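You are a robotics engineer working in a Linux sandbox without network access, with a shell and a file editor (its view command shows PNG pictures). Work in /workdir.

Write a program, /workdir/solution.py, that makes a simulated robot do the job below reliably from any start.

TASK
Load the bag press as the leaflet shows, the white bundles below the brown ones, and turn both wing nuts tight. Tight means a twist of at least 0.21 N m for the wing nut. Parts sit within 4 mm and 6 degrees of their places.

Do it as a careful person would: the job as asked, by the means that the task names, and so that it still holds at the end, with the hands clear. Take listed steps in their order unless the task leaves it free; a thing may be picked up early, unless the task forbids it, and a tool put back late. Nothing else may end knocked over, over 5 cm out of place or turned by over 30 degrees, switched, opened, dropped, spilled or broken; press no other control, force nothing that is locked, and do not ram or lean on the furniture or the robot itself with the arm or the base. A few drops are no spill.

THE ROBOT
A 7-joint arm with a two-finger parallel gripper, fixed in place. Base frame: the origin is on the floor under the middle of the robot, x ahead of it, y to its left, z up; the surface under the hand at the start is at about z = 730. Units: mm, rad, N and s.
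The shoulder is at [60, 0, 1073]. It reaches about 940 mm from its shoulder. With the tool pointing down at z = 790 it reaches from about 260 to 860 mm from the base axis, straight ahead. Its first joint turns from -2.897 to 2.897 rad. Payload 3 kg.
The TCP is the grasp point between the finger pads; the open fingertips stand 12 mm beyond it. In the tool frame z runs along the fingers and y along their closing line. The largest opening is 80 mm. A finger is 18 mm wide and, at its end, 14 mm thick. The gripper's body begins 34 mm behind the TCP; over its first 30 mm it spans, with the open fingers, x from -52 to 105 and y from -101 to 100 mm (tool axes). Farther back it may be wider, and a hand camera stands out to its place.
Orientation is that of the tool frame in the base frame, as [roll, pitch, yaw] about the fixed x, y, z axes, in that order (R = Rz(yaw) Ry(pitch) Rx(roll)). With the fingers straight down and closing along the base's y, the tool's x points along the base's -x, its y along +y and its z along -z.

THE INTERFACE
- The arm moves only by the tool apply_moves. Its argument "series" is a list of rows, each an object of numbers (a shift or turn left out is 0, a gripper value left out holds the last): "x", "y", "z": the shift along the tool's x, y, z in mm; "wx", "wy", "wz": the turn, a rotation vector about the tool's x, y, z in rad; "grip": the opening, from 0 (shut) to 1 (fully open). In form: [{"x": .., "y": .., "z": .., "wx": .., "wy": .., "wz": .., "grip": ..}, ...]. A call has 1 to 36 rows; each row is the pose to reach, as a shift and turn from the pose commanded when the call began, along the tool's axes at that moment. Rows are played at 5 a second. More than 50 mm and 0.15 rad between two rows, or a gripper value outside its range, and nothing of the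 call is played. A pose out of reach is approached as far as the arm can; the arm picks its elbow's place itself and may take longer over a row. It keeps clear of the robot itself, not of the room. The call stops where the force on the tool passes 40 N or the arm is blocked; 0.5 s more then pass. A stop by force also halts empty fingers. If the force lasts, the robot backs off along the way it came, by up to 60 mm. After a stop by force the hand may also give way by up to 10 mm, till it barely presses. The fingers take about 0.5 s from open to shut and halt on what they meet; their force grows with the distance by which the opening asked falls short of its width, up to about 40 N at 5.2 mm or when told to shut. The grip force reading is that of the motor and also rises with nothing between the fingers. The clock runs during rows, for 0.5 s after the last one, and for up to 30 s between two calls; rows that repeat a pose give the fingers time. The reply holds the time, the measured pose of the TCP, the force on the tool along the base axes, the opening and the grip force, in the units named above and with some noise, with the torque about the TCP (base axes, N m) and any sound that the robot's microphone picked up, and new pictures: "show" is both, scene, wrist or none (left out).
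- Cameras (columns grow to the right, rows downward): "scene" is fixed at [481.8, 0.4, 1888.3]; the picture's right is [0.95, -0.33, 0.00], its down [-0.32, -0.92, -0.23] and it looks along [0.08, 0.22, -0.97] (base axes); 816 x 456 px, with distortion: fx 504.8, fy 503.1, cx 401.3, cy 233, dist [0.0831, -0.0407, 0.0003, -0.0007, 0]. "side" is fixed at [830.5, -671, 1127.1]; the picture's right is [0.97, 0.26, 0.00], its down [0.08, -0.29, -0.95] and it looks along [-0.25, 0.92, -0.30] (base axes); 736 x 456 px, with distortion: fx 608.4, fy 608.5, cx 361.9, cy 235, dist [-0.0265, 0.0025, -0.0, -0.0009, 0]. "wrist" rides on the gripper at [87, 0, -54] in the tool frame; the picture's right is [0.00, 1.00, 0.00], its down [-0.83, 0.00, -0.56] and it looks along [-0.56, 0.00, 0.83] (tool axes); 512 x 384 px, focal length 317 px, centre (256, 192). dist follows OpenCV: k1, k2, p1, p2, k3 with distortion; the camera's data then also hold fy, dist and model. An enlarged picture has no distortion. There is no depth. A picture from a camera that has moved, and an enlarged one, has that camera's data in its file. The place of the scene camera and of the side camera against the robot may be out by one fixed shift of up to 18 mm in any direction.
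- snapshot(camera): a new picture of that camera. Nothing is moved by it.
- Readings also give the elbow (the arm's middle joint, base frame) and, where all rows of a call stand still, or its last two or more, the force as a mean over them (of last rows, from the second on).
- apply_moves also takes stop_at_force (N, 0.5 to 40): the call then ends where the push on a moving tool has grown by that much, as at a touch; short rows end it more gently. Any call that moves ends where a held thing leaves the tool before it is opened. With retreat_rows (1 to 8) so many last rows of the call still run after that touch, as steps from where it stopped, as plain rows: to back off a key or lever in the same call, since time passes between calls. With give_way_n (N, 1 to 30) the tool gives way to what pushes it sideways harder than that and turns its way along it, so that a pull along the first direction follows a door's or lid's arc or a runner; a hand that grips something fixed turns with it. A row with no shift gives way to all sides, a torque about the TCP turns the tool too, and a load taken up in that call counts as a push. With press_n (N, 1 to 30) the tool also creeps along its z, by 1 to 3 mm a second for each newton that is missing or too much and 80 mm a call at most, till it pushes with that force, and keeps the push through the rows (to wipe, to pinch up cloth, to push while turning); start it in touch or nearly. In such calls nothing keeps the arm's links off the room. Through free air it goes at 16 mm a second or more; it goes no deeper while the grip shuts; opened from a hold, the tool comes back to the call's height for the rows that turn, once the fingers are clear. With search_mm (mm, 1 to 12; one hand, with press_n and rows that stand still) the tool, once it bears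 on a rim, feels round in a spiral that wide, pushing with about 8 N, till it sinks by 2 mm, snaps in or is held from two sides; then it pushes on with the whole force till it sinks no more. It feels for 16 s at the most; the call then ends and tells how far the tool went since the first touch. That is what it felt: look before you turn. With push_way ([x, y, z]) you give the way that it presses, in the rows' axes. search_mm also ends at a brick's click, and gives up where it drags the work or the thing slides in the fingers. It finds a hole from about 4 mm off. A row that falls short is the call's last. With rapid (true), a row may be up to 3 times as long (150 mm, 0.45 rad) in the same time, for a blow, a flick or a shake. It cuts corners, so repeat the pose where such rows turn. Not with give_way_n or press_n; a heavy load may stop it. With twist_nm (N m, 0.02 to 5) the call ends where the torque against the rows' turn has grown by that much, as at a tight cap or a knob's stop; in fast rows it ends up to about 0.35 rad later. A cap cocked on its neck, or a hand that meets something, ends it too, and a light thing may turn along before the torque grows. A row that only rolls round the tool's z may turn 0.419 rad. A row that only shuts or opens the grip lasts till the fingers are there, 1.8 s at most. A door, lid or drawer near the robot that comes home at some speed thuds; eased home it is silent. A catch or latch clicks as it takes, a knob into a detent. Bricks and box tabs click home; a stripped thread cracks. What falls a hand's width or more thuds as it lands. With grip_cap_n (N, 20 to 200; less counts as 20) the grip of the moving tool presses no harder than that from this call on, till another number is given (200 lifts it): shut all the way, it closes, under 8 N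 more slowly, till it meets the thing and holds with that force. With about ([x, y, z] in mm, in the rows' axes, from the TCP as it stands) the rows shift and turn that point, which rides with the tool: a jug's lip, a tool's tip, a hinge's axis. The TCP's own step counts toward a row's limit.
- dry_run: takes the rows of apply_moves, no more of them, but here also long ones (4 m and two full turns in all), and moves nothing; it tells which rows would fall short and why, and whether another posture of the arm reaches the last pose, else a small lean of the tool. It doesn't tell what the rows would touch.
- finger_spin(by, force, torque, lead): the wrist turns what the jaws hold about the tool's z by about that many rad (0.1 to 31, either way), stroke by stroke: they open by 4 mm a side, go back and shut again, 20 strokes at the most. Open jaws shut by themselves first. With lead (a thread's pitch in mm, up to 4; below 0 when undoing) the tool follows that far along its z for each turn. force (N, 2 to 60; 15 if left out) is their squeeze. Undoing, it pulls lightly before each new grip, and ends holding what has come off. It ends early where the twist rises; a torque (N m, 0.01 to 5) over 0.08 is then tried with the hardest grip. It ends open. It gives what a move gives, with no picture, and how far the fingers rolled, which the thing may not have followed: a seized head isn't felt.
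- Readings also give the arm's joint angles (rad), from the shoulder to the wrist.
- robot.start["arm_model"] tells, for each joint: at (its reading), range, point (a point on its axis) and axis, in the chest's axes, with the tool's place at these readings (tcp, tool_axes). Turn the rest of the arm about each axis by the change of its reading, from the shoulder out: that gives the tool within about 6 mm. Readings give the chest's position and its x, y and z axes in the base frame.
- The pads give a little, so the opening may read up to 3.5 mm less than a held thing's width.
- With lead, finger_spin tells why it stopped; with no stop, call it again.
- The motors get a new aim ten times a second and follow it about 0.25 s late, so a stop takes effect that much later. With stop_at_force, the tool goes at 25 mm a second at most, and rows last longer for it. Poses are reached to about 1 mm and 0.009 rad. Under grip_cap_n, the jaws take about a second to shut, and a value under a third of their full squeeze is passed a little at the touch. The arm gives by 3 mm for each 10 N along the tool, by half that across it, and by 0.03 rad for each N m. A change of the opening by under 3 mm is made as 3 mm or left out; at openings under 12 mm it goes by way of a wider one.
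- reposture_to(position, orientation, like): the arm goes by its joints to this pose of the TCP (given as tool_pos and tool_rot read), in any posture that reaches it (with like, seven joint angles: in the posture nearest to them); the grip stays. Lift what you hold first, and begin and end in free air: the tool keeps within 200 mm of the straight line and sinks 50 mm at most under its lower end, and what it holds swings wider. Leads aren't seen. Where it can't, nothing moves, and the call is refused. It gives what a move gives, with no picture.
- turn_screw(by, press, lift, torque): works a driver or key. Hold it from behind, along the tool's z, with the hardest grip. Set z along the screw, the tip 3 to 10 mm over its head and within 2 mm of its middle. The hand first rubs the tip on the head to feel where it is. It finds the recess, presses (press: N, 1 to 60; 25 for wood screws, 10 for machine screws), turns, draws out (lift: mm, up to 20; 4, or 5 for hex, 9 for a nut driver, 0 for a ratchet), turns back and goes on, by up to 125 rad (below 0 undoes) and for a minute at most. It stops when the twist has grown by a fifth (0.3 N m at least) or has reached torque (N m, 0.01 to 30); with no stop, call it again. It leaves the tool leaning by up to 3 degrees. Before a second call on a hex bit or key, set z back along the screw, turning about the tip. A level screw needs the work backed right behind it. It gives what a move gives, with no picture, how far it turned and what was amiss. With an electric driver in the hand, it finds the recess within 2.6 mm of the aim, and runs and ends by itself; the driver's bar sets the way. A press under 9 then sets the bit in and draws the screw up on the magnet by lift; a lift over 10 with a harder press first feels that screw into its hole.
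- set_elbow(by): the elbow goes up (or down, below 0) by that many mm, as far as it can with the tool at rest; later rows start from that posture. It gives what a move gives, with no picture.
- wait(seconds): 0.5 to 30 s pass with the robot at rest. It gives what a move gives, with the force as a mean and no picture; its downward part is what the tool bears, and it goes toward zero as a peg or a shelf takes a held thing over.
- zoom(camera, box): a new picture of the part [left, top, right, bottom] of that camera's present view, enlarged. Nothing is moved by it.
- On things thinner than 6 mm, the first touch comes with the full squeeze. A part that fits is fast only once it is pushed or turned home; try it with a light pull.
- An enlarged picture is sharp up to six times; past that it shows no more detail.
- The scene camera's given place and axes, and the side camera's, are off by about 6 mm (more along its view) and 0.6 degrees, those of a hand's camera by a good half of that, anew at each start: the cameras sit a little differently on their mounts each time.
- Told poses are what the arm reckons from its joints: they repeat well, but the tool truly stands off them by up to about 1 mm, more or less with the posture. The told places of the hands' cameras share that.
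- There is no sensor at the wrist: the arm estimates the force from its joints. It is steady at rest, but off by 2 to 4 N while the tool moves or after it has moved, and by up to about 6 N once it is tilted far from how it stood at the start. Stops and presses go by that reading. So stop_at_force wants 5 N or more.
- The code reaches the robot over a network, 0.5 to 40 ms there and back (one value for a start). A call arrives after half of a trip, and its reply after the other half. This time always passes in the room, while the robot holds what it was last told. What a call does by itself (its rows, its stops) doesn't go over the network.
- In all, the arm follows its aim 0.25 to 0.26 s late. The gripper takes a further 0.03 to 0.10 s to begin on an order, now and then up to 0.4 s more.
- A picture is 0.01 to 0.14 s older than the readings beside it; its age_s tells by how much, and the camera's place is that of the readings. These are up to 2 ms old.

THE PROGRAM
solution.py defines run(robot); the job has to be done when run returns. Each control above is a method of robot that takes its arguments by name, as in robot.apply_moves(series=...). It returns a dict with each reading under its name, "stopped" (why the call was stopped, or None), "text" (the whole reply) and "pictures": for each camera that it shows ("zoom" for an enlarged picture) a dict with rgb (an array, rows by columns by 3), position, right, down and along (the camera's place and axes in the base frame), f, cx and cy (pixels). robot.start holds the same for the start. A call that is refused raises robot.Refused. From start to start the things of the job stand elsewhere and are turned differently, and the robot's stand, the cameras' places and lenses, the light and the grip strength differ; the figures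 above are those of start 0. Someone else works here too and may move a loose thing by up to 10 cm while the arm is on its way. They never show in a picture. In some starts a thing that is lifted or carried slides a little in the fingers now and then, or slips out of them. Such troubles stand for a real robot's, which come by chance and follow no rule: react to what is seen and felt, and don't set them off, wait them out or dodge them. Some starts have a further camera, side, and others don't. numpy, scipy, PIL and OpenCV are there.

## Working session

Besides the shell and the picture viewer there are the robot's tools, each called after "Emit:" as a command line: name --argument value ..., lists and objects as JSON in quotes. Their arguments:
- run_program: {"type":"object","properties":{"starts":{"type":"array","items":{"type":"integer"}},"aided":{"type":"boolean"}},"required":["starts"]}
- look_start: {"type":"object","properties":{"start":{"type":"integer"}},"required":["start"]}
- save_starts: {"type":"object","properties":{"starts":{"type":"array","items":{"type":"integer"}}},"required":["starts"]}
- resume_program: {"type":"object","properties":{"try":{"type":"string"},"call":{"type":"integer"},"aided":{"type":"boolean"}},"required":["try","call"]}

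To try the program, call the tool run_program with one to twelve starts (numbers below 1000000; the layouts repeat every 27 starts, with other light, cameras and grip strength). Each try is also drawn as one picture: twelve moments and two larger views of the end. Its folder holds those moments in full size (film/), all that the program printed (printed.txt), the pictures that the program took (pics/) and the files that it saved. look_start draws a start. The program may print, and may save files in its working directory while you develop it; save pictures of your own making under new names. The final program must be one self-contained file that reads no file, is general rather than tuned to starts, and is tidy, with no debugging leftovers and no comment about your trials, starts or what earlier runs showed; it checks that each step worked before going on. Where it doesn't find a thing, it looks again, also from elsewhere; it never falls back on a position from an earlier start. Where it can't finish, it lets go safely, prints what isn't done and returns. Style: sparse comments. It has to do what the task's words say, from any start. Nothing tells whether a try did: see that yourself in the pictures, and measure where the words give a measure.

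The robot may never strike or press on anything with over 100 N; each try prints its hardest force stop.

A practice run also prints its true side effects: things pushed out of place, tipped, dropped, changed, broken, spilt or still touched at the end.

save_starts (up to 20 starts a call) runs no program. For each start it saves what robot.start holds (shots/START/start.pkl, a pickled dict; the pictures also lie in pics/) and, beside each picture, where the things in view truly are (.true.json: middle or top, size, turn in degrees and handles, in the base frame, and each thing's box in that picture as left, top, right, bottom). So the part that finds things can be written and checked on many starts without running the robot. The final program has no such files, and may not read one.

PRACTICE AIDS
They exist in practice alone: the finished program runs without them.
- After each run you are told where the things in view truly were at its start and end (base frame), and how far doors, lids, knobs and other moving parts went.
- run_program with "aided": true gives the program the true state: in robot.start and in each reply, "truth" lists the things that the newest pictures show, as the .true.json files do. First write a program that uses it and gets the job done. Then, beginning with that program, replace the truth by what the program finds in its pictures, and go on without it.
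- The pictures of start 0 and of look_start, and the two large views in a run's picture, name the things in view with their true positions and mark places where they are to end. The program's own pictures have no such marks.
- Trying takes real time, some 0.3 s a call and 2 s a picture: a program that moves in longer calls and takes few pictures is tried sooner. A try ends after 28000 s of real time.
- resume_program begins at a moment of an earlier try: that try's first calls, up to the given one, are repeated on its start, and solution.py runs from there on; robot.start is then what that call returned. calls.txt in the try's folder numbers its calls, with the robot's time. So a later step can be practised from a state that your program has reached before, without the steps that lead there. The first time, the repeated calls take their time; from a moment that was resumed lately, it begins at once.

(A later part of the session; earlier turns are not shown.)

```bash
cd /workdir; cat src/c_view.py src/d_models.py
```

```text
# ---------------------------------------------------------------- pictures

def camera_pose(picture):
    axes = np.c_[picture["right"], picture["down"], picture["along"]]
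    return Pose(np.array(picture["position"], float), Rotation.from_matrix(axes).as_matrix())


def sample(image, pixels):
    return cv2.remap(image, np.asarray(pixels, np.float32), None, cv2.INTER_LINEAR, borderMode=cv2.BORDER_REPLICATE)


def ramp(x, zero, one):
    return np.clip((x - zero) / (one - zero), 0, 1)


def edge_strength(change):
    """The size of a change of colour, with hue counting more than brightness."""
    return np.linalg.norm(3 * change - 2 * change.mean(-1, keepdims=True), axis=-1)


class View:
    """A picture and its camera. Its tones are log(red/green), log(blue/green) and log(green)."""

    def __init__(self, picture):
        self.rgb = cv2.GaussianBlur(np.asarray(picture["rgb"], np.float32), (0, 0), 0.7)
        red, green, blue = cv2.split(np.log(self.rgb + 4))
        self.tones = cv2.merge([red - green, blue - green, green])
        self.pose = self.told = camera_pose(picture)
        self.focal = np.array([picture["f"], picture.get("fy", picture["f"])])
        self.middle = np.array([picture["cx"], picture["cy"]]) - 0.5
        self.radial = picture["dist"][:2] if "dist" in picture else (0, 0)
        self.size = np.array(self.rgb.shape[1::-1])
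        self.blind = np.zeros(self.rgb.shape[:2], np.uint8)
        smooth = cv2.blur(self.rgb, (1, 5))
        self.noise = 2 * np.percentile(edge_strength(smooth[::4, 2::4] - smooth[::4, :-2:4]), 40)

    def project(self, points):
        local = self.pose.local(points)
        flat = np.clip(local[..., :2] / np.maximum(local[..., 2:], 1), -1.2, 1.2)
        r2 = (flat ** 2).sum(-1, keepdims=True)
        return flat * (1 + self.radial[0] * r2 + self.radial[1] * r2 ** 2) * self.focal + self.middle

    def holds(self, pixels, border=0):
        return np.all((pixels >= border) & (pixels <= self.size - 1 - border), axis=-1)

    def pixels_per_mm(self, point):
        return self.focal[0] / self.pose.local(point)[2]

    def table_tone(self):
        """The table is the greenest large thing in view."""
        tones = self.tones[::3, ::3].reshape(-1, 3)
        return np.median(tones[tones[:, 0] < np.percentile(tones[:, 0], 12) + 0.06], axis=0)

    def on_level(self, pixel, z):
        ray = self.pose.R @ np.r_[(pixel - self.middle) / self.focal, 1]
        return self.pose.p + ray * (z - self.pose.p[2]) / ray[2]

    def from_above(self, point, half, grain):
        """Part of the picture, as the camera would take it if it looked straight down."""
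        n = round(half / grain)
        x, y = np.meshgrid(*[np.arange(-n, n + 1) * grain] * 2)
        eye = (self.pose.p - point) / grain
        return View({"rgb": sample(self.rgb, self.project(point + np.dstack([x, -y, 0 * x]))),
                     "position": self.pose.p, "right": (1, 0, 0), "down": (0, -1, 0), "along": -UP,
                     "f": eye[2], "cx": n + eye[0] + 0.5, "cy": n - eye[1] + 0.5})

    def edges_near(self, pixels, normals, reach):
        """For each pixel, the offset along its normal to the likeliest edge, and how clear that is."""
        steps = np.arange(-math.ceil(reach) - 2, math.ceil(reach) + 3)
        grid = pixels[:, None] + steps[:, None] * normals[:, None]
        along = normals[:, None, ::-1] * [1, -1]
        profile = sum(sample(self.rgb, grid + t * along) for t in (-1.5, 0, 1.5)) / 3
        slope = edge_strength(profile[:, 2:] - profile[:, :-2])
        before, here, after = slope[:, :-2], slope[:, 1:-1], slope[:, 2:]
        offsets = steps[2:-2] + np.clip(0.5 * (after - before) / np.maximum(2 * here - before - after, 1e-6), -1, 1)
        peak = np.maximum(here - self.noise, 0) * ((here >= before) & (here > after))
        clear = peak / (peak + 15)
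        best = np.arange(len(pixels)), np.argmax(clear * np.exp(-(offsets / reach) ** 2), axis=1)
        return offsets[best], clear[best]


class Camera:
    """Its told pose is corrected by base, in the base frame, and by mount, in its own."""

    def __init__(self, robot, name):
        self.robot, self.name = robot, name
        self.base = self.mount = frame()

    def corrected(self, view):
        view.pose = self.base @ view.told @ self.mount
        return view

    def snapshot(self):
        return self.corrected(View(self.robot.snapshot(camera=self.name)["pictures"][self.name]))


class HandCamera(Camera):
    def __init__(self, arm):
        super().__init__(arm.robot, "wrist")
        self.arm = arm
        self.lens = View(arm.robot.start["pictures"]["wrist"])
        self.eye = arm.pose.inverse() @ self.lens.told

    def pose_at(self, tool):
        return tool @ self.eye @ self.mount

    def snapshot(self):
        """The fingers leave two blind spots."""
        view = super().snapshot()
        for finger in np.split(self.arm.pose.place(fingers(self.arm.opening)), 2):
            cv2.fillConvexPoly(view.blind, cv2.convexHull(np.int32(view.project(finger))), 1)
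        view.blind = cv2.dilate(view.blind, np.ones((9, 9)))
        return view

    def zoom(self, point, radius):
        lens = self.lens
        lens.pose = self.pose_at(self.arm.pose)
        half = lens.size * np.clip(radius * lens.pixels_per_mm(point) / lens.size[1], 1 / 12, 1 / 2)
        middle = np.clip(lens.project(point), half, lens.size - half)
        box = np.r_[middle - half, middle + half].round().astype(int).tolist()
        return self.corrected(View(self.robot.zoom(camera=self.name, box=box)["pictures"]["zoom"]))


def drawn(view, outline, pose):
    """An outline's points, with their pixels and their normals in the picture."""
    points, tangents = outline(pose.local(view.pose.p))
    pixels = view.project(pose.place(points))
    ahead = view.project(pose.place(points + 0.1 * tangents)) - pixels
    return points, pixels, ahead[:, ::-1] * [1, -1] / (np.linalg.norm(ahead, axis=1, keepdims=True) + 1e-9)


def search_edges(view, outline, guesses, reach, grain):
    """Slides each guess over the picture, up to reach mm and level; gives (score, pose) pairs, the best first."""
    scale = min(1.0, 1 / (grain * view.pixels_per_mm(guesses[0].p)))
    small = cv2.resize(view.rgb, None, fx=scale, fy=scale, interpolation=cv2.INTER_AREA)
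    gx, gy = (cv2.Sobel(small, cv2.CV_32F, *d, scale=0.25) for d in ((1, 0), (0, 1)))
    slopes = [edge_strength(gx * math.cos(a) + gy * math.sin(a)) for a in np.arange(12) * pi / 12]
    n = math.ceil(reach * scale * view.pixels_per_mm(guesses[0].p))
    maps = np.array([np.pad(cv2.GaussianBlur(np.maximum(here - across, 0) / (here + 12), (0, 0), 0.8), 2 * n + 1)
                     for here, across in zip(slopes, slopes[6:] + slopes[:6])])
    windows = np.lib.stride_tricks.sliding_window_view(maps, (2 * n + 1, 2 * n + 1), axis=(1, 2))
    found = []
    for guess in guesses:
        _, pixels, normals = drawn(view, outline, guess)
        bins = np.round(np.arctan2(normals[:, 1], normals[:, 0]) * 12 / pi).astype(int) % 12
        corners = np.round((pixels + 0.5) * scale - 0.5).astype(int) + n + 1
        u, v = np.clip(corners, 0, np.array(windows.shape[2:0:-1]) - 1).T
        _, score, _, shift = cv2.minMaxLoc(windows[bins, v, u].mean(0))
        pixel = view.project(guess.p) + (np.array(shift) - n) / scale
        found.append((score, Pose(view.on_level(pixel, guess.p[2]), guess.R)))
    return sorted(found, key=lambda pair: -pair[0])


def fit_edges(views, outline, pose_of, spread, reaches):
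    """Fits an outline to the edges in the views.

    pose_of(x, view) poses it for the unknowns x, which start at 0 and are known to about spread.
    reaches are the search widths in mm, round by round. Gives x and the share of the outline that lies on an edge.
    """
    spread = np.asarray(spread, float)
    x = np.zeros(len(spread))
    share = 0.0
    for reach in reaches:
        rows = []
        for view in views:
            pose = pose_of(x, view)
            points, pixels, normals = drawn(view, outline, pose)
            seen = view.holds(pixels, 4)
            if seen.sum() < 8:
                continue
            points, pixels, normals = points[seen], pixels[seen], normals[seen]
            wide = max(1.5, reach * view.pixels_per_mm(pose.p))
            offsets, clear = view.edges_near(pixels, normals, wide)
            slopes = [((view.project(pose_of(x + 1e-3 * step, view).place(points)) - pixels) * normals).sum(1) / 1e-3
                      for step in np.diag(spread)]
            rows.append(np.c_[np.transpose(slopes), offsets, clear, np.full(len(points), wide)])
        if not rows:
            return x, 0.0
        rows = np.vstack(rows)
        J, (offsets, clear, wide) = rows[:, :-3], rows[:, -3:].T
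        step = np.zeros(len(x))
        for tolerance in (0.6, 0.4, 0.3, 0.3):
            weights = clear / (1 + ((offsets - J @ step) / (tolerance * wide)) ** 2) ** 2 / (1 + 0.3 * wide) ** 2
            step = np.linalg.solve((J.T * weights) @ J + np.eye(len(x)), (J.T * weights) @ offsets - x / spread)
        x = x + step * spread
        share = float(np.mean(ramp(clear, 0.1, 0.4) * np.exp(-((offsets - J @ step) / (0.7 * wide)) ** 2)))
    return x, share


def fit_pose(views, outline, guess, spread, reaches):
    """Refines a pose; spread holds how far it may be off along and about its own axes."""
    free = np.flatnonzero(spread)

    def pose_of(x, _=None):
        step = np.zeros(6)
        step[free] = x
        return guess.nudged(step)

    x, share = fit_edges(views, outline, pose_of, np.asarray(spread)[free], reaches)
    return pose_of(x), share


# ---------------------------------------------------------------- the parts
# Each has its origin under its middle. An outline gives the points and tangents of the edges that an eye sees.

TABLE = 730.0
STUD_X = 108.0
STUD_HEIGHT = 142.0
RIB_HEIGHT = 8.0
SIZES = {
    "bed": (270, 90, 14), "white bundle": (160, 54, 16), "brown bundle": (160, 54, 16), "board": (256, 56, 10),
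    "beam": (256, 56, 22), "rest": (200, 60, 8), "washer": (30, 30, 4), "nut": (18, 50, 26),
    "stud": (10, 10, STUD_HEIGHT), "metal": (44, 44, 20), "snag": (12, 10, 12),
}
ORDER = ("white bundle", "board", "white bundle", "board", "brown bundle", "board", "brown bundle", "beam")
WING = np.array([(7, 2.7), (12.3, 2.7), (24, 11.8), (24.8, 14.5), (24.8, 22), (23.6, 24.8), (21, 26), (17.5, 26),
                 (15, 24.3), (7, 11)])
WING_NORMALS = np.array([(b - a)[::-1] * [1, -1] / length(b - a) for a, b in zip(WING, WING[1:])])
HUB_RADIUS, HUB_HEIGHT, BORE_RADIUS = 9.0, 12.3, 5.2


def segment(a, b, gap=5.0):
    a, b = np.array(a, float), np.array(b, float)
    n = max(1, round(length(b - a) / gap))
    return a + np.outer((np.arange(n) + 0.5) / n, b - a), np.tile((b - a) / length(b - a), (n, 1))


def circle(middle, radius, n, facing=0.0, half=pi):
    angles = facing + half * ((np.arange(n) + 0.5) * 2 / n - 1)
    cos, sin = np.cos(angles), np.sin(angles)
    return middle + radius * np.c_[cos, sin, np.zeros(n)], np.c_[-sin, cos, np.zeros(n)]


def flanks(middle, radius, bottom, top, eye, gap):
    """The two lines that bound an upright cylinder."""
    toward = eye - middle
    angle = math.acos(min(1, radius / max(length(toward[:2]), 1e-6)))
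    feet = [middle + radius * way(heading(toward) + side * angle) for side in (-1, 1)]
    return [segment(at_height(foot, bottom), at_height(foot, top), gap) for foot in feet]


def joined(pieces):
    return np.vstack([piece[0] for piece in pieces]), np.vstack([piece[1] for piece in pieces])


def slab_outline(kind, eye):
    half = np.array(SIZES[kind]) / 2
    top = 2 * half[2]
    if eye[2] < half[2]:
        points, tangents = slab_outline(kind, at_height(eye, top - eye[2]))
        return points * [1, 1, -1] + top * UP, tangents
    pieces = []
    for axis, side in product((0, 1), (-1, 1)):
        face_shows = side * eye[axis] > half[axis]
        ends = np.zeros((2, 3))
        ends[:, axis] = side * half[axis]
        ends[:, 1 - axis] = np.array([-1, 1]) * (half[1 - axis] - 3)
        ends[:, 2] = 0 if face_shows and kind != "board" else top
        pieces.append(segment(*ends, gap=8))
    if kind in ("board", "beam"):
        pieces += [circle(np.array([x, 0, top]), 6.2, 20) for x in (-STUD_X, STUD_X)]
    if "bundle" in kind:
        pieces += [segment((x, -24, top), (x, 24, top), 4) for x in (-15, 15)]
    return joined(pieces)


def stud_outline(eye):
    """With the origin in the middle of the tip."""
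    tip = np.zeros(3)
    return joined([circle(tip, 4, 24), circle(-1.5 * UP, 5, 16, heading(eye), 1.8), *flanks(tip, 5, -7, -1.5, eye, 1)])


def washer_outline(eye):
    return joined([circle(4 * UP, 15, 48), circle(4 * UP, 5.5, 24), circle(0 * UP, 15, 14, heading(eye), 1.2)])


def tilt_of(thing):
    return math.acos(np.clip(thing.pose.R[2, 2], -1, 1))


def inside_nut(points):
    x, y, z = np.moveaxis(np.abs(points) * [1, 1, 0] + points * UP, -1, 0)
    r = np.hypot(x, y)
    hub = (r < HUB_RADIUS - 0.2) & (r > BORE_RADIUS + 0.2) & (z > 0.2) & (z < HUB_HEIGHT - 0.2)
    depth = np.stack([y, z], -1) @ WING_NORMALS.T - (WING[:-1] * WING_NORMALS).sum(1)
    return hub | ((x < 1.5) & (y > 7) & (depth.max(-1) < -0.3))


def nut_outline(eye):
    pieces = flanks(np.zeros(3), HUB_RADIUS, 0.5, HUB_HEIGHT - 0.5, eye, 1.5)
    for z, faces_eye in ((0, eye[2] < 0), (HUB_HEIGHT, eye[2] > HUB_HEIGHT)):
        pieces.append(circle(z * UP, HUB_RADIUS, 32))
        if faces_eye:
            pieces.append(circle(z * UP, BORE_RADIUS, 20))
    for side, face in product((-1, 1), (-1, 1)):
        for a, b, normal in zip(WING, WING[1:], WING_NORMALS):
            rim_shows = normal @ ((side * eye[1], eye[2]) - a) > 0
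            if rim_shows != (face * eye[0] > 2):
                pieces.append(segment((1.6 * face, side * a[0], a[1]), (1.6 * face, side * b[0], b[1]), 1.6))
    points, tangents = joined(pieces)
    rays = eye - points
    rays /= np.linalg.norm(rays, axis=1, keepdims=True)
    seen = ~inside_nut(points[:, None] + np.arange(0, 30, 1.5)[:, None] * rays[:, None]).any(1)
    return points[seen], tangents[seen]
```

```bash
cd /workdir; cat src/e_find.py src/f_room.py
```

```text
# ---------------------------------------------------------------- finding things by colour and size

COLOURS = {"table": (0, 0), "grey": (0.22, 0.04), "wood": (0.36, -0.24), "red": (0.95, -0.14)}
COLOUR_OF = {"bed": "grey", "white bundle": "grey", "brown bundle": "wood", "board": "wood", "rest": "wood",
             "beam": "red"}


@dataclass(eq=False)
class Thing:
    kind: str
    pose: Pose
    score: float = 1.0


def colours_of(tones):
    """The nearest of the colours, for tones taken against the table's."""
    nearest = np.argmin([np.linalg.norm(tones[..., :2] - tone, axis=-1) for tone in COLOURS.values()], axis=0)
    return {name: nearest == i for i, name in enumerate(COLOURS)}


class Plan:
    """A view redrawn from straight above at one level, as maps of where each colour is."""

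    def __init__(self, view, middle, half, level, grain):
        self.middle, self.grain, self.n = at_height(middle, level), grain, round(half / grain)
        steps = np.arange(-self.n, self.n + 1) * grain
        x, y = np.meshgrid(steps, steps)
        self.points = self.middle + np.dstack([x, y, np.zeros_like(x)])
        pixels = view.project(self.points)
        self.tones = sample(view.tones, pixels) - view.table_tone()
        self.seen = view.holds(pixels) & (sample(view.blind, pixels) == 0)
        self.maps = {name: np.float32(mask & self.seen) for name, mask in colours_of(self.tones).items()}

    def depth(self, mask):
        """How far each point lies within the mask."""
        return np.minimum(cv2.distanceTransform(np.uint8(mask), cv2.DIST_L2, 5), 2 * self.n) * self.grain

    def broad(self, mask, radius):
        """The parts of the mask that a disc of this radius fits into."""
        return self.depth(self.depth(mask) < radius) < radius + 4

    def best(self, score, angles, count, spacing):
        """The best places for a pattern. score(mean) rates it; mean(colour, x0, x1, y0, y1) averages over a box."""
        size = (2 * self.n + 1,) * 2
        top, top_angle = np.full(size, -np.inf, np.float32), np.zeros(size, np.float32)
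        for angle in angles:
            turn = cv2.getRotationMatrix2D((self.n, self.n), math.degrees(angle), 1)
            turned = {}

            def mean(colour, x0, x1, y0, y1):
                if colour not in turned:
                    turned[colour] = cv2.warpAffine(self.maps[colour], turn, size)
                box = [2 * round((d / self.grain - 1) / 2) + 1 for d in (x1 - x0, y1 - y0)]
                shift = np.array([[1, 0, -(x0 + x1) / 2 / self.grain], [0, 1, -(y0 + y1) / 2 / self.grain]])
                return cv2.warpAffine(cv2.blur(turned[colour], box), shift, size)

            rated = cv2.warpAffine(score(mean), turn, size, flags=cv2.INTER_LINEAR | cv2.WARP_INVERSE_MAP)
            top_angle[rated > top] = angle
            top = np.maximum(top, rated)
        found = []
        for _ in range(count):
            _, value, _, (u, v) = cv2.minMaxLoc(top)
            found.append((value, Pose(self.points[v, u], yawed(float(top_angle[v, u])))))
            cv2.circle(top, (u, v), round(spacing / self.grain), -1.0, -1)
        return found


def find_slabs(view, kind, middle, half, grain, count, base=TABLE):
    x, y, height = np.array(SIZES[kind]) * [0.5, 0.5, 1]
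    colour = COLOUR_OF[kind]
    plan = Plan(view, middle, half, base + height, grain)
    if kind == "bed":
        plan.maps[colour] *= ramp(plan.tones[..., 2], 0.3, 0)
    plan.maps["goes on"] = np.maximum(plan.maps[colour], ~plan.seen)
    if kind == "white bundle":
        # At the table's edge it runs on into the pale floor.
        plan.maps[colour] *= ramp(plan.tones[..., 2], -0.6, -0.3)
        floor = plan.broad(plan.maps[colour] > 0.5, 38)
        plan.maps[colour][floor] *= 0.65
        plan.maps["goes on"][floor] = 0
    ends = [(x + 2, x + 12, -y, y), (-x - 12, -x - 2, -y, y)]
    sides = [(-x, x, y + 2, y + 12), (-x, x, -y - 12, -y - 2)]

    def score(mean):
        around = sum(mean("table", *box) for box in ends + sides) / 4
        return mean(colour, -x, x, -y, y) - np.maximum(*(mean("goes on", *box) for box in ends)) - 0.5 * (1 - around)

    found = plan.best(score, np.radians(np.arange(0, 180, 3)), count, 45)
    return [Thing(kind, pose.lifted_to(base), value) for value, pose in found if value > 0.45]


def find_leaflet(view, middle):
    """Its pose has the origin in the middle of its foot, and y pointing behind it."""
    def score(mean):
        beside = mean("table", 230, 260, 0, 30) + mean("table", -260, -230, 0, 30)
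        return np.minimum(1 - mean("table", -205, 205, 0, 20), mean("table", -205, 205, -20, 0)) \
            + 0.25 * beside - mean("table", -200, 200, 20, 150) - 0.5

    plan = Plan(view, middle, 900, TABLE, 4)
    _, rough = plan.best(score, heading(middle) + np.radians(np.arange(-162, -17, 6)), 1, 0)[0]
    value, pose = Plan(view, rough.p, 340, TABLE, 2).best(score, rough.yaw + np.radians(np.arange(-5, 5.5)), 1, 0)[0]
    return [Thing("leaflet", pose, value)] if value > 0.55 else []


def over(thing, points, margin):
    local = np.abs(thing.pose.local(points))
    return (local[..., 0] < SIZES[thing.kind][0] / 2 + margin) & (local[..., 1] < SIZES[thing.kind][1] / 2 + margin)


def find_metal(view, middle, half, grain, known, base=TABLE):
    """Small grey things: washers and nuts."""
    plan = Plan(view, middle, half, base + 14, grain)
    grey = np.uint8(plan.maps["grey"] * (plan.tones[..., 1] > -0.045))
    ground = plan.points + (plan.points - view.pose.p) * 14 / (view.pose.p[2] - base - 14)
    for thing, points in product(known, (plan.points, ground)):
        if COLOUR_OF.get(thing.kind) == "grey":
            grey[over(thing, points, 6)] = 0
        if thing.kind == "leaflet":
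            x, y, _ = np.moveaxis(thing.pose.local(points), -1, 0)
            grey[(y > -8) & (np.abs(x) < 220 + 0.3 * y)] = 0
    if view.pixels_per_mm(plan.middle) > 0.65:
        # From close by, a part on the table's edge can be told from the grey floor beyond it.
        grey[plan.broad(grey, 22)] = 0
    grey = cv2.morphologyEx(grey, cv2.MORPH_OPEN, np.ones((round(5.5 / grain),) * 2))
    _, labels, stats, _ = cv2.connectedComponentsWithStats(grey)
    cut_off = np.unique(labels[plan.depth(np.pad(plan.seen[1:-1, 1:-1], 1)) < 8])
    grey[(stats[labels, 2:4].max(-1) * grain > 120) | np.isin(labels, cut_off)] = 0
    rated = cv2.GaussianBlur(np.float32(grey), (0, 0), 12 / grain)
    found = []
    while True:
        _, value, _, (u, v) = cv2.minMaxLoc(rated)
        if value < 0.17:
            return found
        if value < 0.75:
            found.append(Thing("metal", frame(*plan.points[v, u, :2], base), value))
        cv2.circle(rated, (u, v), round(32 / grain), 0.0, -1)


def fit_slab(view, kind, guess):
    spread = [4, 4, 0.5, 0, 0, 0.03]
    return fit_pose([view], lambda eye: slab_outline(kind, eye), guess, spread, [5, 3.5, 2.5, 1.5, 1.2])


def refit_slab(view, kind, guess):
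    """The same, with a wider search where the first fit is poor."""
    first = fit_slab(view, kind, guess)
    if first[1] > 0.6:
        return first
    guesses = [guess @ frame(yaw=radians(turn)) for turn in range(-12, 13, 2)]
    second = fit_slab(view, kind, search_edges(view, lambda eye: slab_outline(kind, eye), guesses, 16, 1.5)[0][1])
    return max(first, second, key=lambda pair: pair[1])


def find_all_slabs(view, middle, half, grain, wanted, likely, least):
    """Up to the wanted number of each kind, no two in one place, with the least share of their edges showing."""
    wanted, rated, things = dict(wanted), [], []
    for kind in filter(wanted.get, wanted):
        for slab in filter(likely, find_slabs(view, kind, middle, half, grain, wanted[kind] + 4)):
            pose, share = refit_slab(view, kind, slab.pose)
            if share > least:
                rated.append((slab.score + share, Thing(kind, pose.lifted_to(TABLE), share)))
    for _, thing in sorted(rated, key=lambda pair: -pair[0]):
        if wanted[thing.kind] and not any(over(other, thing.pose.p, 10) for other in things):
            wanted[thing.kind] -= 1
            things.append(thing)
    return things


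def has_colour(view, kind, pose, table_tone):
    """Whether the face of a slab that is turned to the camera has its colour."""
    x, y, z = SIZES[kind]
    face = product(np.linspace(-0.45, 0.45, 10) * x, (-0.3 * y, 0.3 * y), [z * (pose.local(view.pose.p)[2] > z / 2)])
    tones = sample(view.tones, view.project(pose.place(list(face)))[None]) - table_tone
    return colours_of(tones)[COLOUR_OF[kind]].mean() > 0.7


def ways_to_fall(kind, stack):
    """A slab may lean with an end or a side raised, or lie on other things or on a stack this high."""
    lies = [(pitch, 0, 0) for pitch in (6, 13, 21, 30, 42, 55)] + [(0, roll, 0) for roll in (20, 45, 70, 90)]
    lies += [(0, 0, 0), (0, 0, 16), (0, 0, stack), (0, 0, STUD_HEIGHT), (15, 0, stack), (30, 0, stack)]
    for pitch, roll, lift in lies:
        for yaw in range(0, 360 if pitch or roll else 180, 4):
            R = Rotation.from_euler("ZYX", [yaw, pitch, roll], degrees=True).as_matrix()
            yield Pose((lift - (skin_of(kind, 300) @ R.T)[:, 2].min()) * UP, R)


def fit_fallen(views, kind, guess):
    outline, spread = partial(slab_outline, kind), [8, 8, 10, 0.2, 0.12, 0.06]
    return Thing(kind, *fit_pose(views, outline, guess, spread, [9, 7, 5, 4, 3, 2, 1.5, 1.2]))


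def find_fallen(views, kind, point, stack, table_tone):
    """Slabs of this kind near the point, however they lie; the best fits first."""
    lies, found, guesses = list(ways_to_fall(kind, stack)), [], []
    for view, step in product(views, product((-100, 0, 100), (-100, 0, 100), [0])):
        above = view.from_above(point + step + 25 * UP, 240, 2)
        found += search_edges(above, partial(slab_outline, kind), [lie.shifted(point + step) for lie in lies], 55, 2)
    for _, pose in sorted(found, key=lambda pair: -pair[0]):
        alike = sum(length(pose.p - other.p) < 30 and abs(pose.R[:, 0] @ other.R[:, 0]) > 0.985 for other in guesses)
        if alike < 3 and any(has_colour(view, kind, pose, table_tone) for view in views):
            guesses.append(pose)
            if len(guesses) == 120:
                break
    slabs = [fit_fallen(views, kind, guess) for guess in guesses]
    return sorted((slab for slab in slabs if any(has_colour(view, kind, slab.pose, table_tone) for view in views)),
                  key=lambda slab: -slab.score)


def best_fit(view, outline, guesses, reach, grain, spread, tries):
    """Searches for a small part and refines the likeliest poses; gives the best one and its share of edges."""
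    found = search_edges(view, outline, guesses, reach, grain)[:tries]
    reaches = grain * np.array([3, 2.5, 2, 1.5, 1, 0.8, 0.8])
    return max((fit_pose([view], outline, pose, spread, reaches) for _, pose in found), key=lambda pair: pair[1])


def fit_stud(view, point, reach):
    guesses = [frame(*point + np.array([i, j, 0]) * reach * 2 / 3) for i, j in product((0, -1, 1), repeat=2)]
    return best_fit(view, stud_outline, guesses, reach / 3, 0.25, [1, 1, 0, 0, 0, 0], 4)


def fit_washer(view, point, reach, levels):
    guesses = [Pose(at_height(point, z), np.eye(3)) for z in levels]
    return best_fit(view, washer_outline, guesses, reach, 0.6, [2, 2, 0.5, 0.01, 0.01, 0], len(levels))


def fit_nut(view, point, reach, base):
    """Tries the nut lying, rolled onto a wing, leaning on both wings and standing."""
    guesses = []
    for tilt, roll, step in ((88, 0, 10), (88, 22, 15), (88, -22, 15), (117, 0, 15), (0, 0, 10)):
        for yaw in range(0, 360 if tilt else 180, step):
            R = Rotation.from_euler("ZYZ", [yaw, tilt, roll], degrees=True).as_matrix()
            guesses.append(Pose(at_height(point, base + (10 if tilt else 13)) - 13 * R[:, 2], R))
    return best_fit(view, nut_outline, guesses, reach, 0.8, [4, 4, 4, 0.15, 0.15, 0.15], 6)


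def greyness(view, thing, table_tone):
    """The share of a washer or a nut's hub that has the colour of metal."""
    ring, _ = circle(4 * UP, 10, 24) if thing.kind == "washer" else circle(6 * UP, 7, 24)
    tones = sample(view.tones, view.project(thing.pose.place(ring))[None]) - table_tone
    return colours_of(tones)["grey"].mean()


def underside(thing):
    """The height of its lowest point."""
    if thing.kind in COLOUR_OF:
        return thing.pose.place(skin_of(thing.kind, 300))[:, 2].min()
    if thing.kind == "washer":
        return thing.pose.place(circle(0 * UP, 15, 16)[0])[:, 2].min()
    hub = [circle(z * UP, HUB_RADIUS, 24)[0] for z in (0, HUB_HEIGHT)]
    wings = [np.c_[np.full(len(WING), x), WING * [side, 1]] for x, side in product((-1.6, 1.6), (-1, 1))]
    return thing.pose.place(np.vstack(hub + wings))[:, 2].min()


# ---------------------------------------------------------------- room for the hand

def skin(low, high, gap):
    """Points on the faces of a box."""
    points = np.array(list(product(*(np.linspace(a, b, math.ceil((b - a) / gap) + 1) for a, b in zip(low, high)))))
    return points[((points == low) | (points == high)).any(1)]


def skin_of(kind, gap=12):
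    x, y, z = SIZES[kind]
    return skin((-x / 2, -y / 2, 0), (x / 2, y / 2, z), gap)


BODY = np.vstack([skin((-52, -101, -110), (52, 101, -34), 11), skin((52, -50, -90), (105, 50, -42), 11),
                  skin((105, -50, -90), (117, 50, -60), 12), skin((-50, -50, -260), (50, 50, -110), 13)])
FINGER = np.vstack([skin((-9, 0, -11), (9, 14, 12), 5), skin((-10, 0, -34), (10, 26, -11), 7)])
LEAFLET_LEAN = radians(27)


def fingers(opening):
    one = FINGER + [0, opening / 2, 0]
    return np.vstack([one, one * [1, -1, 1]])


def tip_depth(pitch):
    """How far the fingertips stand under the TCP."""
    return 12 * math.cos(pitch) + 9 * abs(math.sin(pitch))


def box_of(thing):
    """The middle and the half sizes."""
    if thing.kind == "leaflet":
        return thing.pose.nudged([0, -6, 0, -LEAFLET_LEAN, 0, 0]) @ frame(0, 80, 150), np.array([222, 80, 160])
    half = np.array(SIZES[thing.kind]) / 2
    return thing.pose @ frame(z=half[2]), half


def middle_of(thing):
    return box_of(thing)[0].p


def gaps_to(points, thing):
    middle, half = box_of(thing)
    beyond = np.abs(middle.local(points)) - half
    return np.linalg.norm(np.maximum(beyond, 0), axis=-1) + np.minimum(beyond.max(-1), 0)


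def clearance(points, things):
    return min((gaps_to(points, thing).min() for thing in things), default=math.inf)


def overlap(slab, others):
    """Whether a slab would have to pass through any of the others."""
    x, y, z = np.array(SIZES[slab.kind]) / 2
    return clearance(slab.pose.place(skin((8 - x, 8 - y, z), (x - 8, y - 8, z), 10)), others) < 0


class Room:
    """What is known of the table. The parts of the press are posed in the frame of its bed."""

    def __init__(self):
        self.things = []
        self.bed = None
        self.parts = [Thing("bed", frame()), Thing("stud", frame(-STUD_X)), Thing("stud", frame(STUD_X))]
        self.area = self.airspace = None

    def of(self, *kinds):
        return [thing for thing in self.things if thing.kind in kinds]

    def press(self):
        return [Thing(part.kind, self.bed @ part.pose) for part in self.parts] if self.bed else []

    def obstacles(self, but=None):
        sure = [thing for thing in self.things if thing.kind != "metal" or thing.score > 0.22]
        return [thing for thing in sure if thing is not but] + self.press()

    def layers(self):
        return sum(part.kind in ORDER for part in self.parts)

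    def top(self):
        """The height of the stack over the table."""
        return sum(SIZES[part.kind][2] for part in self.parts if part.kind in COLOUR_OF)

    def stud(self, end):
        return self.bed.place([end * STUD_X, 0, STUD_HEIGHT])

    def seat(self, end):
        """Where the stud leaves the stack."""
        return self.bed.place([end * STUD_X, 0, self.top()])

    def forget(self, thing):
        self.things = [other for other in self.things if other is not thing]

    def add(self, thing):
        """It takes the place of what was thought to lie there."""
        def replaced(old):
            if old.kind == "leaflet" or (old.kind in COLOUR_OF) != (thing.kind in COLOUR_OF):
                return False
            if thing.kind in COLOUR_OF:
                return over(thing, old.pose.p, 5) or overlap(thing, [old])
            return length((middle_of(old) - middle_of(thing))[:2]) < 24

        self.things = [old for old in self.things if not replaced(old)] + [thing]

    def spare(self, tool, opening, but=None):
        """The room that the hand has left at this pose, beyond a margin."""
        body, tips = tool.place(BODY), tool.place(fingers(opening)) + UP
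        if tips[:, 2].min() < TABLE:
            return -math.inf
        return min(clearance(tips, self.obstacles(but)) - 1.5,
                   clearance(body, self.obstacles()) - 5, body[:, 2].min() - TABLE - 4)

    def hidden(self, point, eye):
        """Whether the press stands between the two."""
        ray = (eye - point) / length(eye - point)
        return clearance(point + np.outer(np.arange(0, min(400, length(eye - point)), 5), ray), self.press()) < 1

    def floors(self, point):
        """The heights at which a small thing may lie here."""
        floors = [TABLE]
        for thing in self.of(*COLOUR_OF) + self.press():
            if thing.kind in COLOUR_OF and over(thing, point, 3):
                floors.append(thing.pose.p[2] + SIZES[thing.kind][2])
                if thing.kind == "rest":
                    floors.append(floors[-1] + RIB_HEIGHT)
        return floors

    def mark_area(self, plan, base):
        """The table is free between the things on it, and beyond them as far as it is seen to be bare.

        The air is free over that area, and from there to the robot's base.
        """
        slabs = self.of(*COLOUR_OF) + self.press()[:1]
        corners = np.vstack([slab.pose.place(skin_of(slab.kind, 300)) for slab in slabs]
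                            + [leaflet.pose.place([(-200, 0, 0), (200, 0, 0)]) for leaflet in self.of("leaflet")])
        hull = np.zeros(plan.seen.shape, np.uint8)
        cv2.fillConvexPoly(hull, cv2.convexHull(np.int32((corners - plan.points[0, 0])[:, :2] / plan.grain)), 1)
        beyond = plan.depth(1 - hull)
        bare = (cv2.blur(plan.maps["table"], (11, 11)) > 0.4) | (beyond < 45)
        area = np.uint8(hull | (beyond < 130) & (plan.depth(bare) > 80))
        outline = max(cv2.findContours(area, cv2.RETR_EXTERNAL, cv2.CHAIN_APPROX_SIMPLE)[0], key=cv2.contourArea)
        self.area = np.float32(outline[:, 0] * plan.grain + plan.points[0, 0, :2])
        self.airspace = cv2.convexHull(np.float32([*self.area, base[:2]]))

    def inside(self, point):
        """How far the point lies within that area."""
        return cv2.pointPolygonTest(self.area, (float(point[0]), float(point[1])), True)

    def off_the_walls(self, pose):
        """The pose, drawn toward the press till it is known to be in the open."""
        while cv2.pointPolygonTest(self.airspace, pose.p[:2].tolist(), True) < -30:
            pose = pose.shifted(10 * way(heading(self.bed.p - pose.p)))
        return pose
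```

```bash
cd /workdir; cat src/g_plan.py src/h_hand.py
```

```text
# ---------------------------------------------------------------- planning

CARRY = TABLE + 195
HOP = 70.0


@dataclass
class Grasp:
    tool: Pose
    opening: float
    width: tuple
    pitch: float = 0.0


def pressing_poses(point, angle):
    """Tool poses with the shut fingertips on the point."""
    for pitch, turn in product((0, 25, -25, 35, 15, -15), range(0, 360, 15)):
        R = hand_at(angle + radians(turn), radians(pitch))
        yield Pose(point - R @ [-9 * np.sign(pitch), 0, 12], R)


class Planner:
    def __init__(self, arm, camera, room):
        self.arm, self.chain, self.camera, self.room = arm, arm.chain, camera, room

    def leeway(self, pose):
        """The room that the wrist and the forearm have left at this pose; below 0 where it is out of reach."""
        joints = self.chain.solve(pose)
        if joints is None:
            return -math.inf
        return clearance(self.chain.limbs(joints), self.room.press() + self.room.of("leaflet")) - LIMB_RADIUS

    def reaches(self, *poses):
        return all(self.leeway(pose) > 3 for pose in poses)

    def roll_to(self, pose):
        return abs(self.chain.roll_of(pose) - self.arm.joints[6])

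    def best(self, options, but, enough=4.0, least=0.0):
        """Of (cost, grasp) pairs, the cheapest grasp that is in reach and has room; a tight one costs more."""
        rated = []
        for cost, grasp in sorted(options, key=lambda pair: pair[0]):
            if rated and cost >= min(rated)[0]:
                break
            spare = self.chain.slack(grasp.tool) / 2 - 0.5
            if spare >= least:
                spare = min(spare, self.room.spare(grasp.tool, grasp.opening, but))
            if spare >= least:
                spare = min(spare, self.leeway(grasp.tool) / 2, self.leeway(grasp.tool.lifted_to(CARRY)))
            if spare >= least:
                rated.append((cost + 5 * max(0, enough - spare), len(rated), grasp))
        return min(rated)[2] if rated else None

    def passable(self, path, load, things, margin):
        cloud = np.vstack([BODY[::3], load])
        return all(clearance(pose.place(cloud), things) > margin and self.chain.solve(pose, 0.03) is not None
                   for pose in path)

    def route(self, goal, load):
        """An arc to the goal; by way of the nearer part of the table where the direct one is tight."""
        start, chain = self.arm.aim, self.chain
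        cloud, things = np.vstack([BODY[::3], load]), self.room.of("leaflet")
        tight = min(20, *(clearance(pose.place(cloud), things) for pose in (start, goal))) - 1
        path = self.arm.sweep(start, goal)
        for radius in (660, 540):
            if self.passable(path, load, things, tight):
                break
            near = [Pose(chain.polar(chain.azimuth(pose.p), min(chain.radius(pose.p), radius), max(pose.p[2], CARRY)),
                         hand_at(chain.azimuth(pose.p) + pi - chain.roll_of(pose))) for pose in (start, goal)]
            stops = [start, *near, goal]
            path = [pose for a, b in zip(stops, stops[1:]) for pose in self.arm.sweep(a, b)]
        return path

    def low_route(self, goal, load):
        """An arc close over the table, if nothing stands in its way."""
        path = self.arm.sweep(self.arm.aim, goal)
        over_table = all(pose.place(BODY)[:, 2].min() > TABLE + 25 and self.leeway(pose) > 15 for pose in path)
        return path if over_table and self.passable(path, load, self.room.obstacles(), 15) else None

    def viewpoints(self, point, angles=(), ahead=0.0):
        """Poses with the point in sight of the hand's camera, at these headings first."""
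        chain = self.chain
        azimuth, z = chain.azimuth(point), max(CARRY, point[2] + 170)
        poses = sorted((Pose(at_height(point + ahead * way(a), z), hand_at(a)) for a in angles), key=self.roll_to)
        near = chain.polar(azimuth, min(chain.radius(point), 775), z)
        poses += [Pose(near, hand_at(azimuth + radians(turn))) for turn in (180, 250, 110, 300, 215, 145, 360)]
        for pose in map(self.room.off_the_walls, poses):
            clear = self.room.spare(pose, 80) > 5 and not self.room.hidden(point, self.camera.pose_at(pose).p)
            if clear and self.reaches(pose):
                yield pose

    def slab_grasps(self, slab, shifts, pitches=(0,), lifts=(0,)):
        width = (40, 56) if "bundle" in slab.kind else (52, 58.5)
        for end, shift, pitch, lift, opening in product((0, pi), shifts, np.radians(pitches), lifts, (68, 62)):
            along = slab.pose @ frame(yaw=end)
            tool = Pose(along.place([-shift, 0, 1.5 + lift + tip_depth(pitch)]), along.R @ hand_at(0, pitch))
            cost = 0.2 * abs(shift - 20) + 15 * abs(pitch) + lift + 68 - opening + 0.3 * self.roll_to(tool)
            yield cost, Grasp(tool, opening, width, pitch)

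    def slab_grasp(self, slab, but, least=0.0):
        """The hand holds it off its middle, to fit between the studs with its camera."""
        shifts = (20, 30, 40, 0, -20, -40) if slab.kind == "beam" else (20, 30, 40)
        return self.best(self.slab_grasps(slab, shifts), but, least=least)

    def awkward_grasp(self, slab, but, least=0.0, lifts=(0,)):
        """Any hold that will do to move a slab."""
        grasps = self.slab_grasps(slab, range(-60, 61, 20), (0, 12, -12, 24, -24, 34), lifts)
        return self.best(grasps, but, least=least)

    def can_press(self, tool, slab):
        return self.chain.slack(tool) > 4 and self.room.spare(tool, 0, slab) > 0 and self.reaches(tool)

    def pull_down(self, slab):
        """A tool pose with the shut fingers on a leaning slab, and a shift that draws it off its prop."""
        (x, y, z), normal = SIZES[slab.kind], slab.pose.R[:, 2]
        edge = np.sign(slab.pose.R[2, 1]) * (abs(slab.pose.R[2, 1]) > 0.8)
        footprint = slab.pose.place(skin_of(slab.kind)) * [1, 1, 0] + (TABLE + 5) * UP
        options = []
        for turn, along in product(range(0, 360, 30), (0, -0.2, 0.2, -0.35, 0.35)):
            shift = 60 * way(heading(normal) + radians(turn))
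            path = footprint + np.outer([0.25, 1], shift)[:, None]
            blocked = sum((gaps_to(path, thing) < 0).mean() * (1 if thing in self.room.of(*ORDER) else 3)
                          for thing in self.room.obstacles(slab))
            cost = 200 * blocked + 0.1 * abs(wrap(turn, 360)) + 30 * abs(along)
            cost -= min(self.room.inside(slab.pose.p + shift), 30)
            point = slab.pose.place([along * x, edge * y / 2, z - abs(edge) * z / 2])
            options.append((cost, len(options), point, shift))
        for _, _, point, shift in sorted(options):
            for tool in pressing_poses(point, slab.pose.yaw):
                if self.can_press(tool, slab) and self.can_press(tool.shifted(shift), slab):
                    return tool, shift
        raise Trouble(f"there is no room to get at the {slab.kind}")

    def drag(self, slab):
        """A tool pose with the shut fingers on a slab, and shifts that slide it toward where it can be gripped."""
        x, y, z = SIZES[slab.kind]
        for along, across in product((0, -0.3, 0.3), repeat=2):
            tools = list(pressing_poses(slab.pose.place([along * x, across * y, z]), slab.pose.yaw))
            tool, shifts = self.slide_path(slab, tools)
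            if tool:
                return (tool, shifts) if shifts else None
        return None

    def slide_path(self, slab, tools, step=12):
        """Searches a grid for the best way; gives the tool pose that goes farthest along it, and its shifts.

        Where there is no other way, the slab may nudge loose slabs aside.
        """
        room, others = self.room, self.room.obstacles(slab)
        fixed = [thing for thing in others if thing not in room.of(*ORDER)]
        outline = slab.pose.place(skin_of(slab.kind))

        def shift(node):
            return yawed(slab.pose.yaw) @ [*node, 0] * step

        @cache
        def works(tool, node):
            return self.can_press(tools[tool].shifted(shift(node)), slab)

        tight = min(6, clearance(outline, others) - 2)
        edge = min(25, room.inside(slab.pose.p)) - 25
        queue, done, path, limit = [(0.0, [(0, 0)])], set(), [], 150
        while queue and queue[0][0] < limit:
            cost, nodes = heapq.heappop(queue)
            node = nodes[-1]
            if node in done:
                continue
            done.add(node)
            moved, gap = Thing(slab.kind, slab.pose.shifted(shift(node))), clearance(outline + shift(node), others)
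            if gap < -10 or clearance(outline + shift(node), fixed) < tight or room.inside(moved.pose.p) < edge:
                continue
            if not any(all(works(tool, node) for node in nodes[-2:]) for tool in range(len(tools))):
                continue
            if len(nodes) > 1 and self.slab_grasp(moved, slab, least=5):
                path = nodes
                break
            if not path and self.awkward_grasp(moved, slab, least=2 * (len(nodes) > 1)):
                path, limit = nodes, cost + 14
            for i, j in product((-1, 0, 1), repeat=2):
                more = math.hypot(i, j) * (1 + max(0, 18 - gap) / 8 + 6 * (gap < tight))
                heapq.heappush(queue, (cost + more, nodes + [(node[0] + i, node[1] + j)]))
        legs = [len(list(takewhile(partial(works, tool), path[:14]))) for tool in range(len(tools))]
        return tools[np.argmax(legs)] if path else None, [shift(node) for node in path[1:max(legs)]]

    def washer_grasp(self, washer):
        """On the rest it lies on a rib, which the fingertips may only pass by its sides."""
        rests = self.room.of("rest") if TABLE + 12 < washer.pose.p[2] < TABLE + 20 else []
        along = rests[0].pose.yaw if rests else 0.0
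        options = []
        for turn, pitch in product(range(0, 360, 10), np.radians([0, 8, -8, 15, -15])):
            askew = abs(wrap(turn - 90, 180)) * bool(rests)
            sunk = rests and askew <= 30
            R = hand_at(along + radians(turn), pitch)
            if sunk:
                tool = Pose(washer.pose.p + 2 * UP - 8 * R[:, 2], R)
            else:
                tool = Pose(washer.pose.p + 0.8 * UP - R @ [-7 * np.sign(pitch), 0, 12], R)
            cost = 5 * (not sunk) + 60 * abs(pitch) + 0.05 * askew + 0.3 * self.roll_to(tool)
            options.append((cost, Grasp(tool, 40, (26, 32), pitch)))
        return self.best(options, washer)

    def over_nut(self, nut, point, angle, pitch):
        """With the fingertips just clear of what the nut lies on."""
        floor = underside(nut) if underside(nut) > TABLE + 5 else TABLE
        return Pose(at_height(point, floor + 1.6 + tip_depth(pitch)), hand_at(angle, pitch))

    def raising_grasp(self, nut, but):
        """A lying nut, by its wing tips and from its upper side."""
        options = []
        pitches = ((pi, 42), (pi, 35), (0, -26), (pi, 30), (0, -20)) if tilt_of(nut) < 1.75 else ((pi, 10), (0, -10))
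        for turn, pitch in pitches:
            tool = self.over_nut(nut, nut.pose.place([0, 0, 19]), heading(nut.pose.R[:, 2]) + turn, radians(pitch))
            options.append((len(options), Grasp(tool, 62, (45, 52), radians(pitch))))
        return self.best(options, but, enough=2)

    def loose_grasp(self, nut):
        """Any hold that will do to move a nut."""
        span, outward = heading(nut.pose.R[:, 1]), way(self.chain.azimuth(nut.pose.p))
        options = []
        for turn, pitch, short in product(range(0, 360, 10), (0, 15, -15, 25, -28, 32, 38, 44), (0, 8, 14)):
            askew = abs(wrap(turn - 90, 180))
            point = nut.pose.place([0, 0, 19 if askew < 20 else 11]) - short * outward
            tool = self.over_nut(nut, point, span + radians(turn), radians(pitch))
            cost = 0.2 * abs(pitch) + 0.3 * min(askew, 100 - askew) + short
            options.append((cost, Grasp(tool, 62 if askew < 70 else 46, (2, 54), radians(pitch))))
        return self.best(options, nut)

    def standing_grasp(self, nut):
        options = []
        for end in (0, pi):
            tool = Pose(nut.pose.place([0, 0, 19]), hand_at(nut.pose.yaw + end))
            options.append((self.roll_to(tool), Grasp(tool, 62, (45, 52))))
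        return self.best(options, nut)

    def suits_nut(self, nut):
        """Whether a nut that is let go like this can be taken the next step on."""
        if tilt_of(nut) > radians(45):
            return self.raising_grasp(nut, None)
        return self.standing_grasp(Thing("nut", frame(*nut.pose.p[:2], TABLE, heading(nut.pose.R[:, 1]) - pi / 2)))

    def free_spots(self):
        """Places with room around them; those far from the table's edges first, in case something falls."""
        chain, room = self.chain, self.room
        azimuth = chain.azimuth(room.bed.p)
        spots = [chain.polar(azimuth + radians(turn), radius, TABLE + 5)
                 for turn in range(-60, 61, 3) for radius in range(400, 751, 25)]
        rated = []
        for spot in spots:
            gap, inside = clearance(spot, room.obstacles()), room.inside(spot)
            if gap > 40 and inside > 25:
                effort = 0.2 * abs(chain.radius(spot) - 580) + 0.15 * length(spot - self.arm.pose.p)
                space = min(gap, 70) + min(clearance(spot, room.press()), 140) + min(inside, 160)
                rated.append((effort - space, len(rated), spot))
        return [spot for _, _, spot in sorted(rated)]

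    def setting_down(self, held, pitch, opening, suits=lambda thing: True):
        """A tool pose with this pitch that lays the held thing on a free spot."""
        cloud, corners = skin_of(held.kind), skin_of(held.kind, 300)
        hanging = Thing(held.kind, Pose(0 * UP, hand_at(0, pitch)) @ held.pose)
        z = TABLE + max(1.6 + tip_depth(pitch), -underside(hanging))
        for spot in self.free_spots():
            poses = [Pose(at_height(spot, z), hand_at(radians(turn), pitch)) for turn in range(0, 360, 15)]
            for tool in sorted(poses, key=self.roll_to):
                laid = Thing(held.kind, tool @ held.pose)
                within = min(map(self.room.inside, laid.pose.place(corners)))
                if within < 5 or clearance(laid.pose.place(cloud), self.room.obstacles()) < 15:
                    continue
                easy = all(self.chain.solve(pose, 0.25) is not None for pose in (tool, tool.lifted_to(CARRY)))
                if easy and self.room.spare(tool.shifted(6 * UP), opening) > 0 and suits(laid):
                    return tool
        raise Trouble("no free place on the table")


# ---------------------------------------------------------------- moving and holding

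class Hand:
    """held is posed in the tool frame."""

    def __init__(self, arm, plan, room):
        self.arm, self.plan, self.room = arm, plan, room
        self.held = self.grasp = None

    def rise(self, z=CARRY):
        arm = self.arm
        if arm.aim.p[2] < z - 2 and not arm.line(arm.aim.lifted_to(z)):
            self.check_hold()
            arm.move(arm.aim.lifted_to(z))
        self.check_hold()

    def load(self):
        return self.held.pose.place(skin_of(self.held.kind, 25)) if self.held else fingers(80)

    def fly(self, goal, opening=None):
        """Goes to the goal, or to the carrying height over it."""
        self.rise()
        self.arm.travel(self.plan.route(goal.lifted_to(max(CARRY, goal.p[2])), self.load()), opening)
        self.check_hold()

    def holds(self):
        low, high = self.grasp.width
        return low < self.arm.opening < high

    def check_hold(self):
        if self.held and not self.holds():
            raise Trouble(f"the {self.held.kind} slipped out")

    def hover(self, grasp, gap):
        self.fly(grasp.tool, grasp.opening)
        self.arm.settle(grasp.tool.shifted(gap * UP))

    def take(self, thing, grasp):
        """From the hover over it."""
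        arm = self.arm
        if not arm.lower(grasp.tool.p[2], 8) and arm.pose.p[2] > grasp.tool.p[2] + 2:
            tips = arm.pose.place([(0, side * (grasp.opening / 2 + 7), 12) for side in (-1, 1)])
            self.room.things += [Thing("snag", frame(*tip - 12 * UP, arm.pose.yaw)) for tip in tips]
            raise Trouble(f"the hand met something over the {thing.kind}")
        arm.grip(0, grip_cap_n=28 if "bundle" in thing.kind else 200)
        self.grasp = grasp
        if not self.holds():
            arm.grip(grasp.opening)
            raise Trouble(f"the grip missed the {thing.kind}")
        self.room.forget(thing)
        pose = arm.pose.inverse() @ thing.pose
        self.held = Thing(thing.kind, pose.shifted([0, -middle_of(Thing(thing.kind, pose))[1], 0]))

    def release(self):
        self.arm.grip(min(80, max(self.grasp.opening, self.arm.opening + 14)))
        held, self.held = self.held, None
        return Thing(held.kind, self.arm.pose @ held.pose)

    def set_down(self, tool):
        """A nut is kept low, as it would bounce far."""
        low = None
        if self.held.kind == "nut":
            self.rise(self.arm.aim.p[2] + HOP)
            low = self.plan.low_route(tool.shifted(HOP * UP), np.vstack([self.load(), fingers(50)]))
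        if low:
            self.arm.travel(low)
        else:
            self.fly(tool)
        self.arm.move(tool.shifted(30 * UP))
        self.check_hold()
        self.arm.lower(tool.p[2], 7, 16)
        if self.arm.pose.p[2] > tool.p[2] + (15 if self.held.kind in COLOUR_OF else 6):
            self.room.add(Thing("metal", frame(*tool.p[:2], TABLE), 0.5))
            raise Trouble(f"something lies where the {self.held.kind} was to go")
        self.arm.ease_off()
        thing = self.release()
        self.room.add(thing)
        self.rise()
        return thing

    def slide(self, shifts, depth):
        """Feels for a slab under the shut fingers, presses lightly on it and draws it along, slowly."""
        arm = self.arm
        if arm.lower(arm.aim.p[2] - depth, 6, depth):
            raise Trouble("the fingers found nothing to press on")
        stops = [arm.aim.lifted_to(arm.pose.p[2] - 3).shifted(shift) for shift in [0 * UP, *shifts]]
        arm.line(stops[0], 0.8)
        arm.play([pose for a, b in zip(stops, stops[1:]) for pose in a.steps_to(b, 1.6)] + stops[-1:], stop_at_force=10)

    def drag(self, slab, tool, shifts):
        self.fly(tool, 0)
        self.arm.move(tool.shifted(22 * UP))
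        self.slide(shifts, 29)
        slab.pose = slab.pose.shifted(at_height(self.arm.pose.p - tool.p, 0))
        self.rise()

    def pull_down(self, tool, shift):
        """Draws a leaning slab off its prop, in stretches, since it sinks on the way."""
        self.fly(tool, 0)
        self.arm.move(tool.shifted(22 * UP))
        for _ in range(4):
            self.slide([shift / 4], 34)
            self.rise(self.arm.pose.p[2] + 5)
        self.rise()
```

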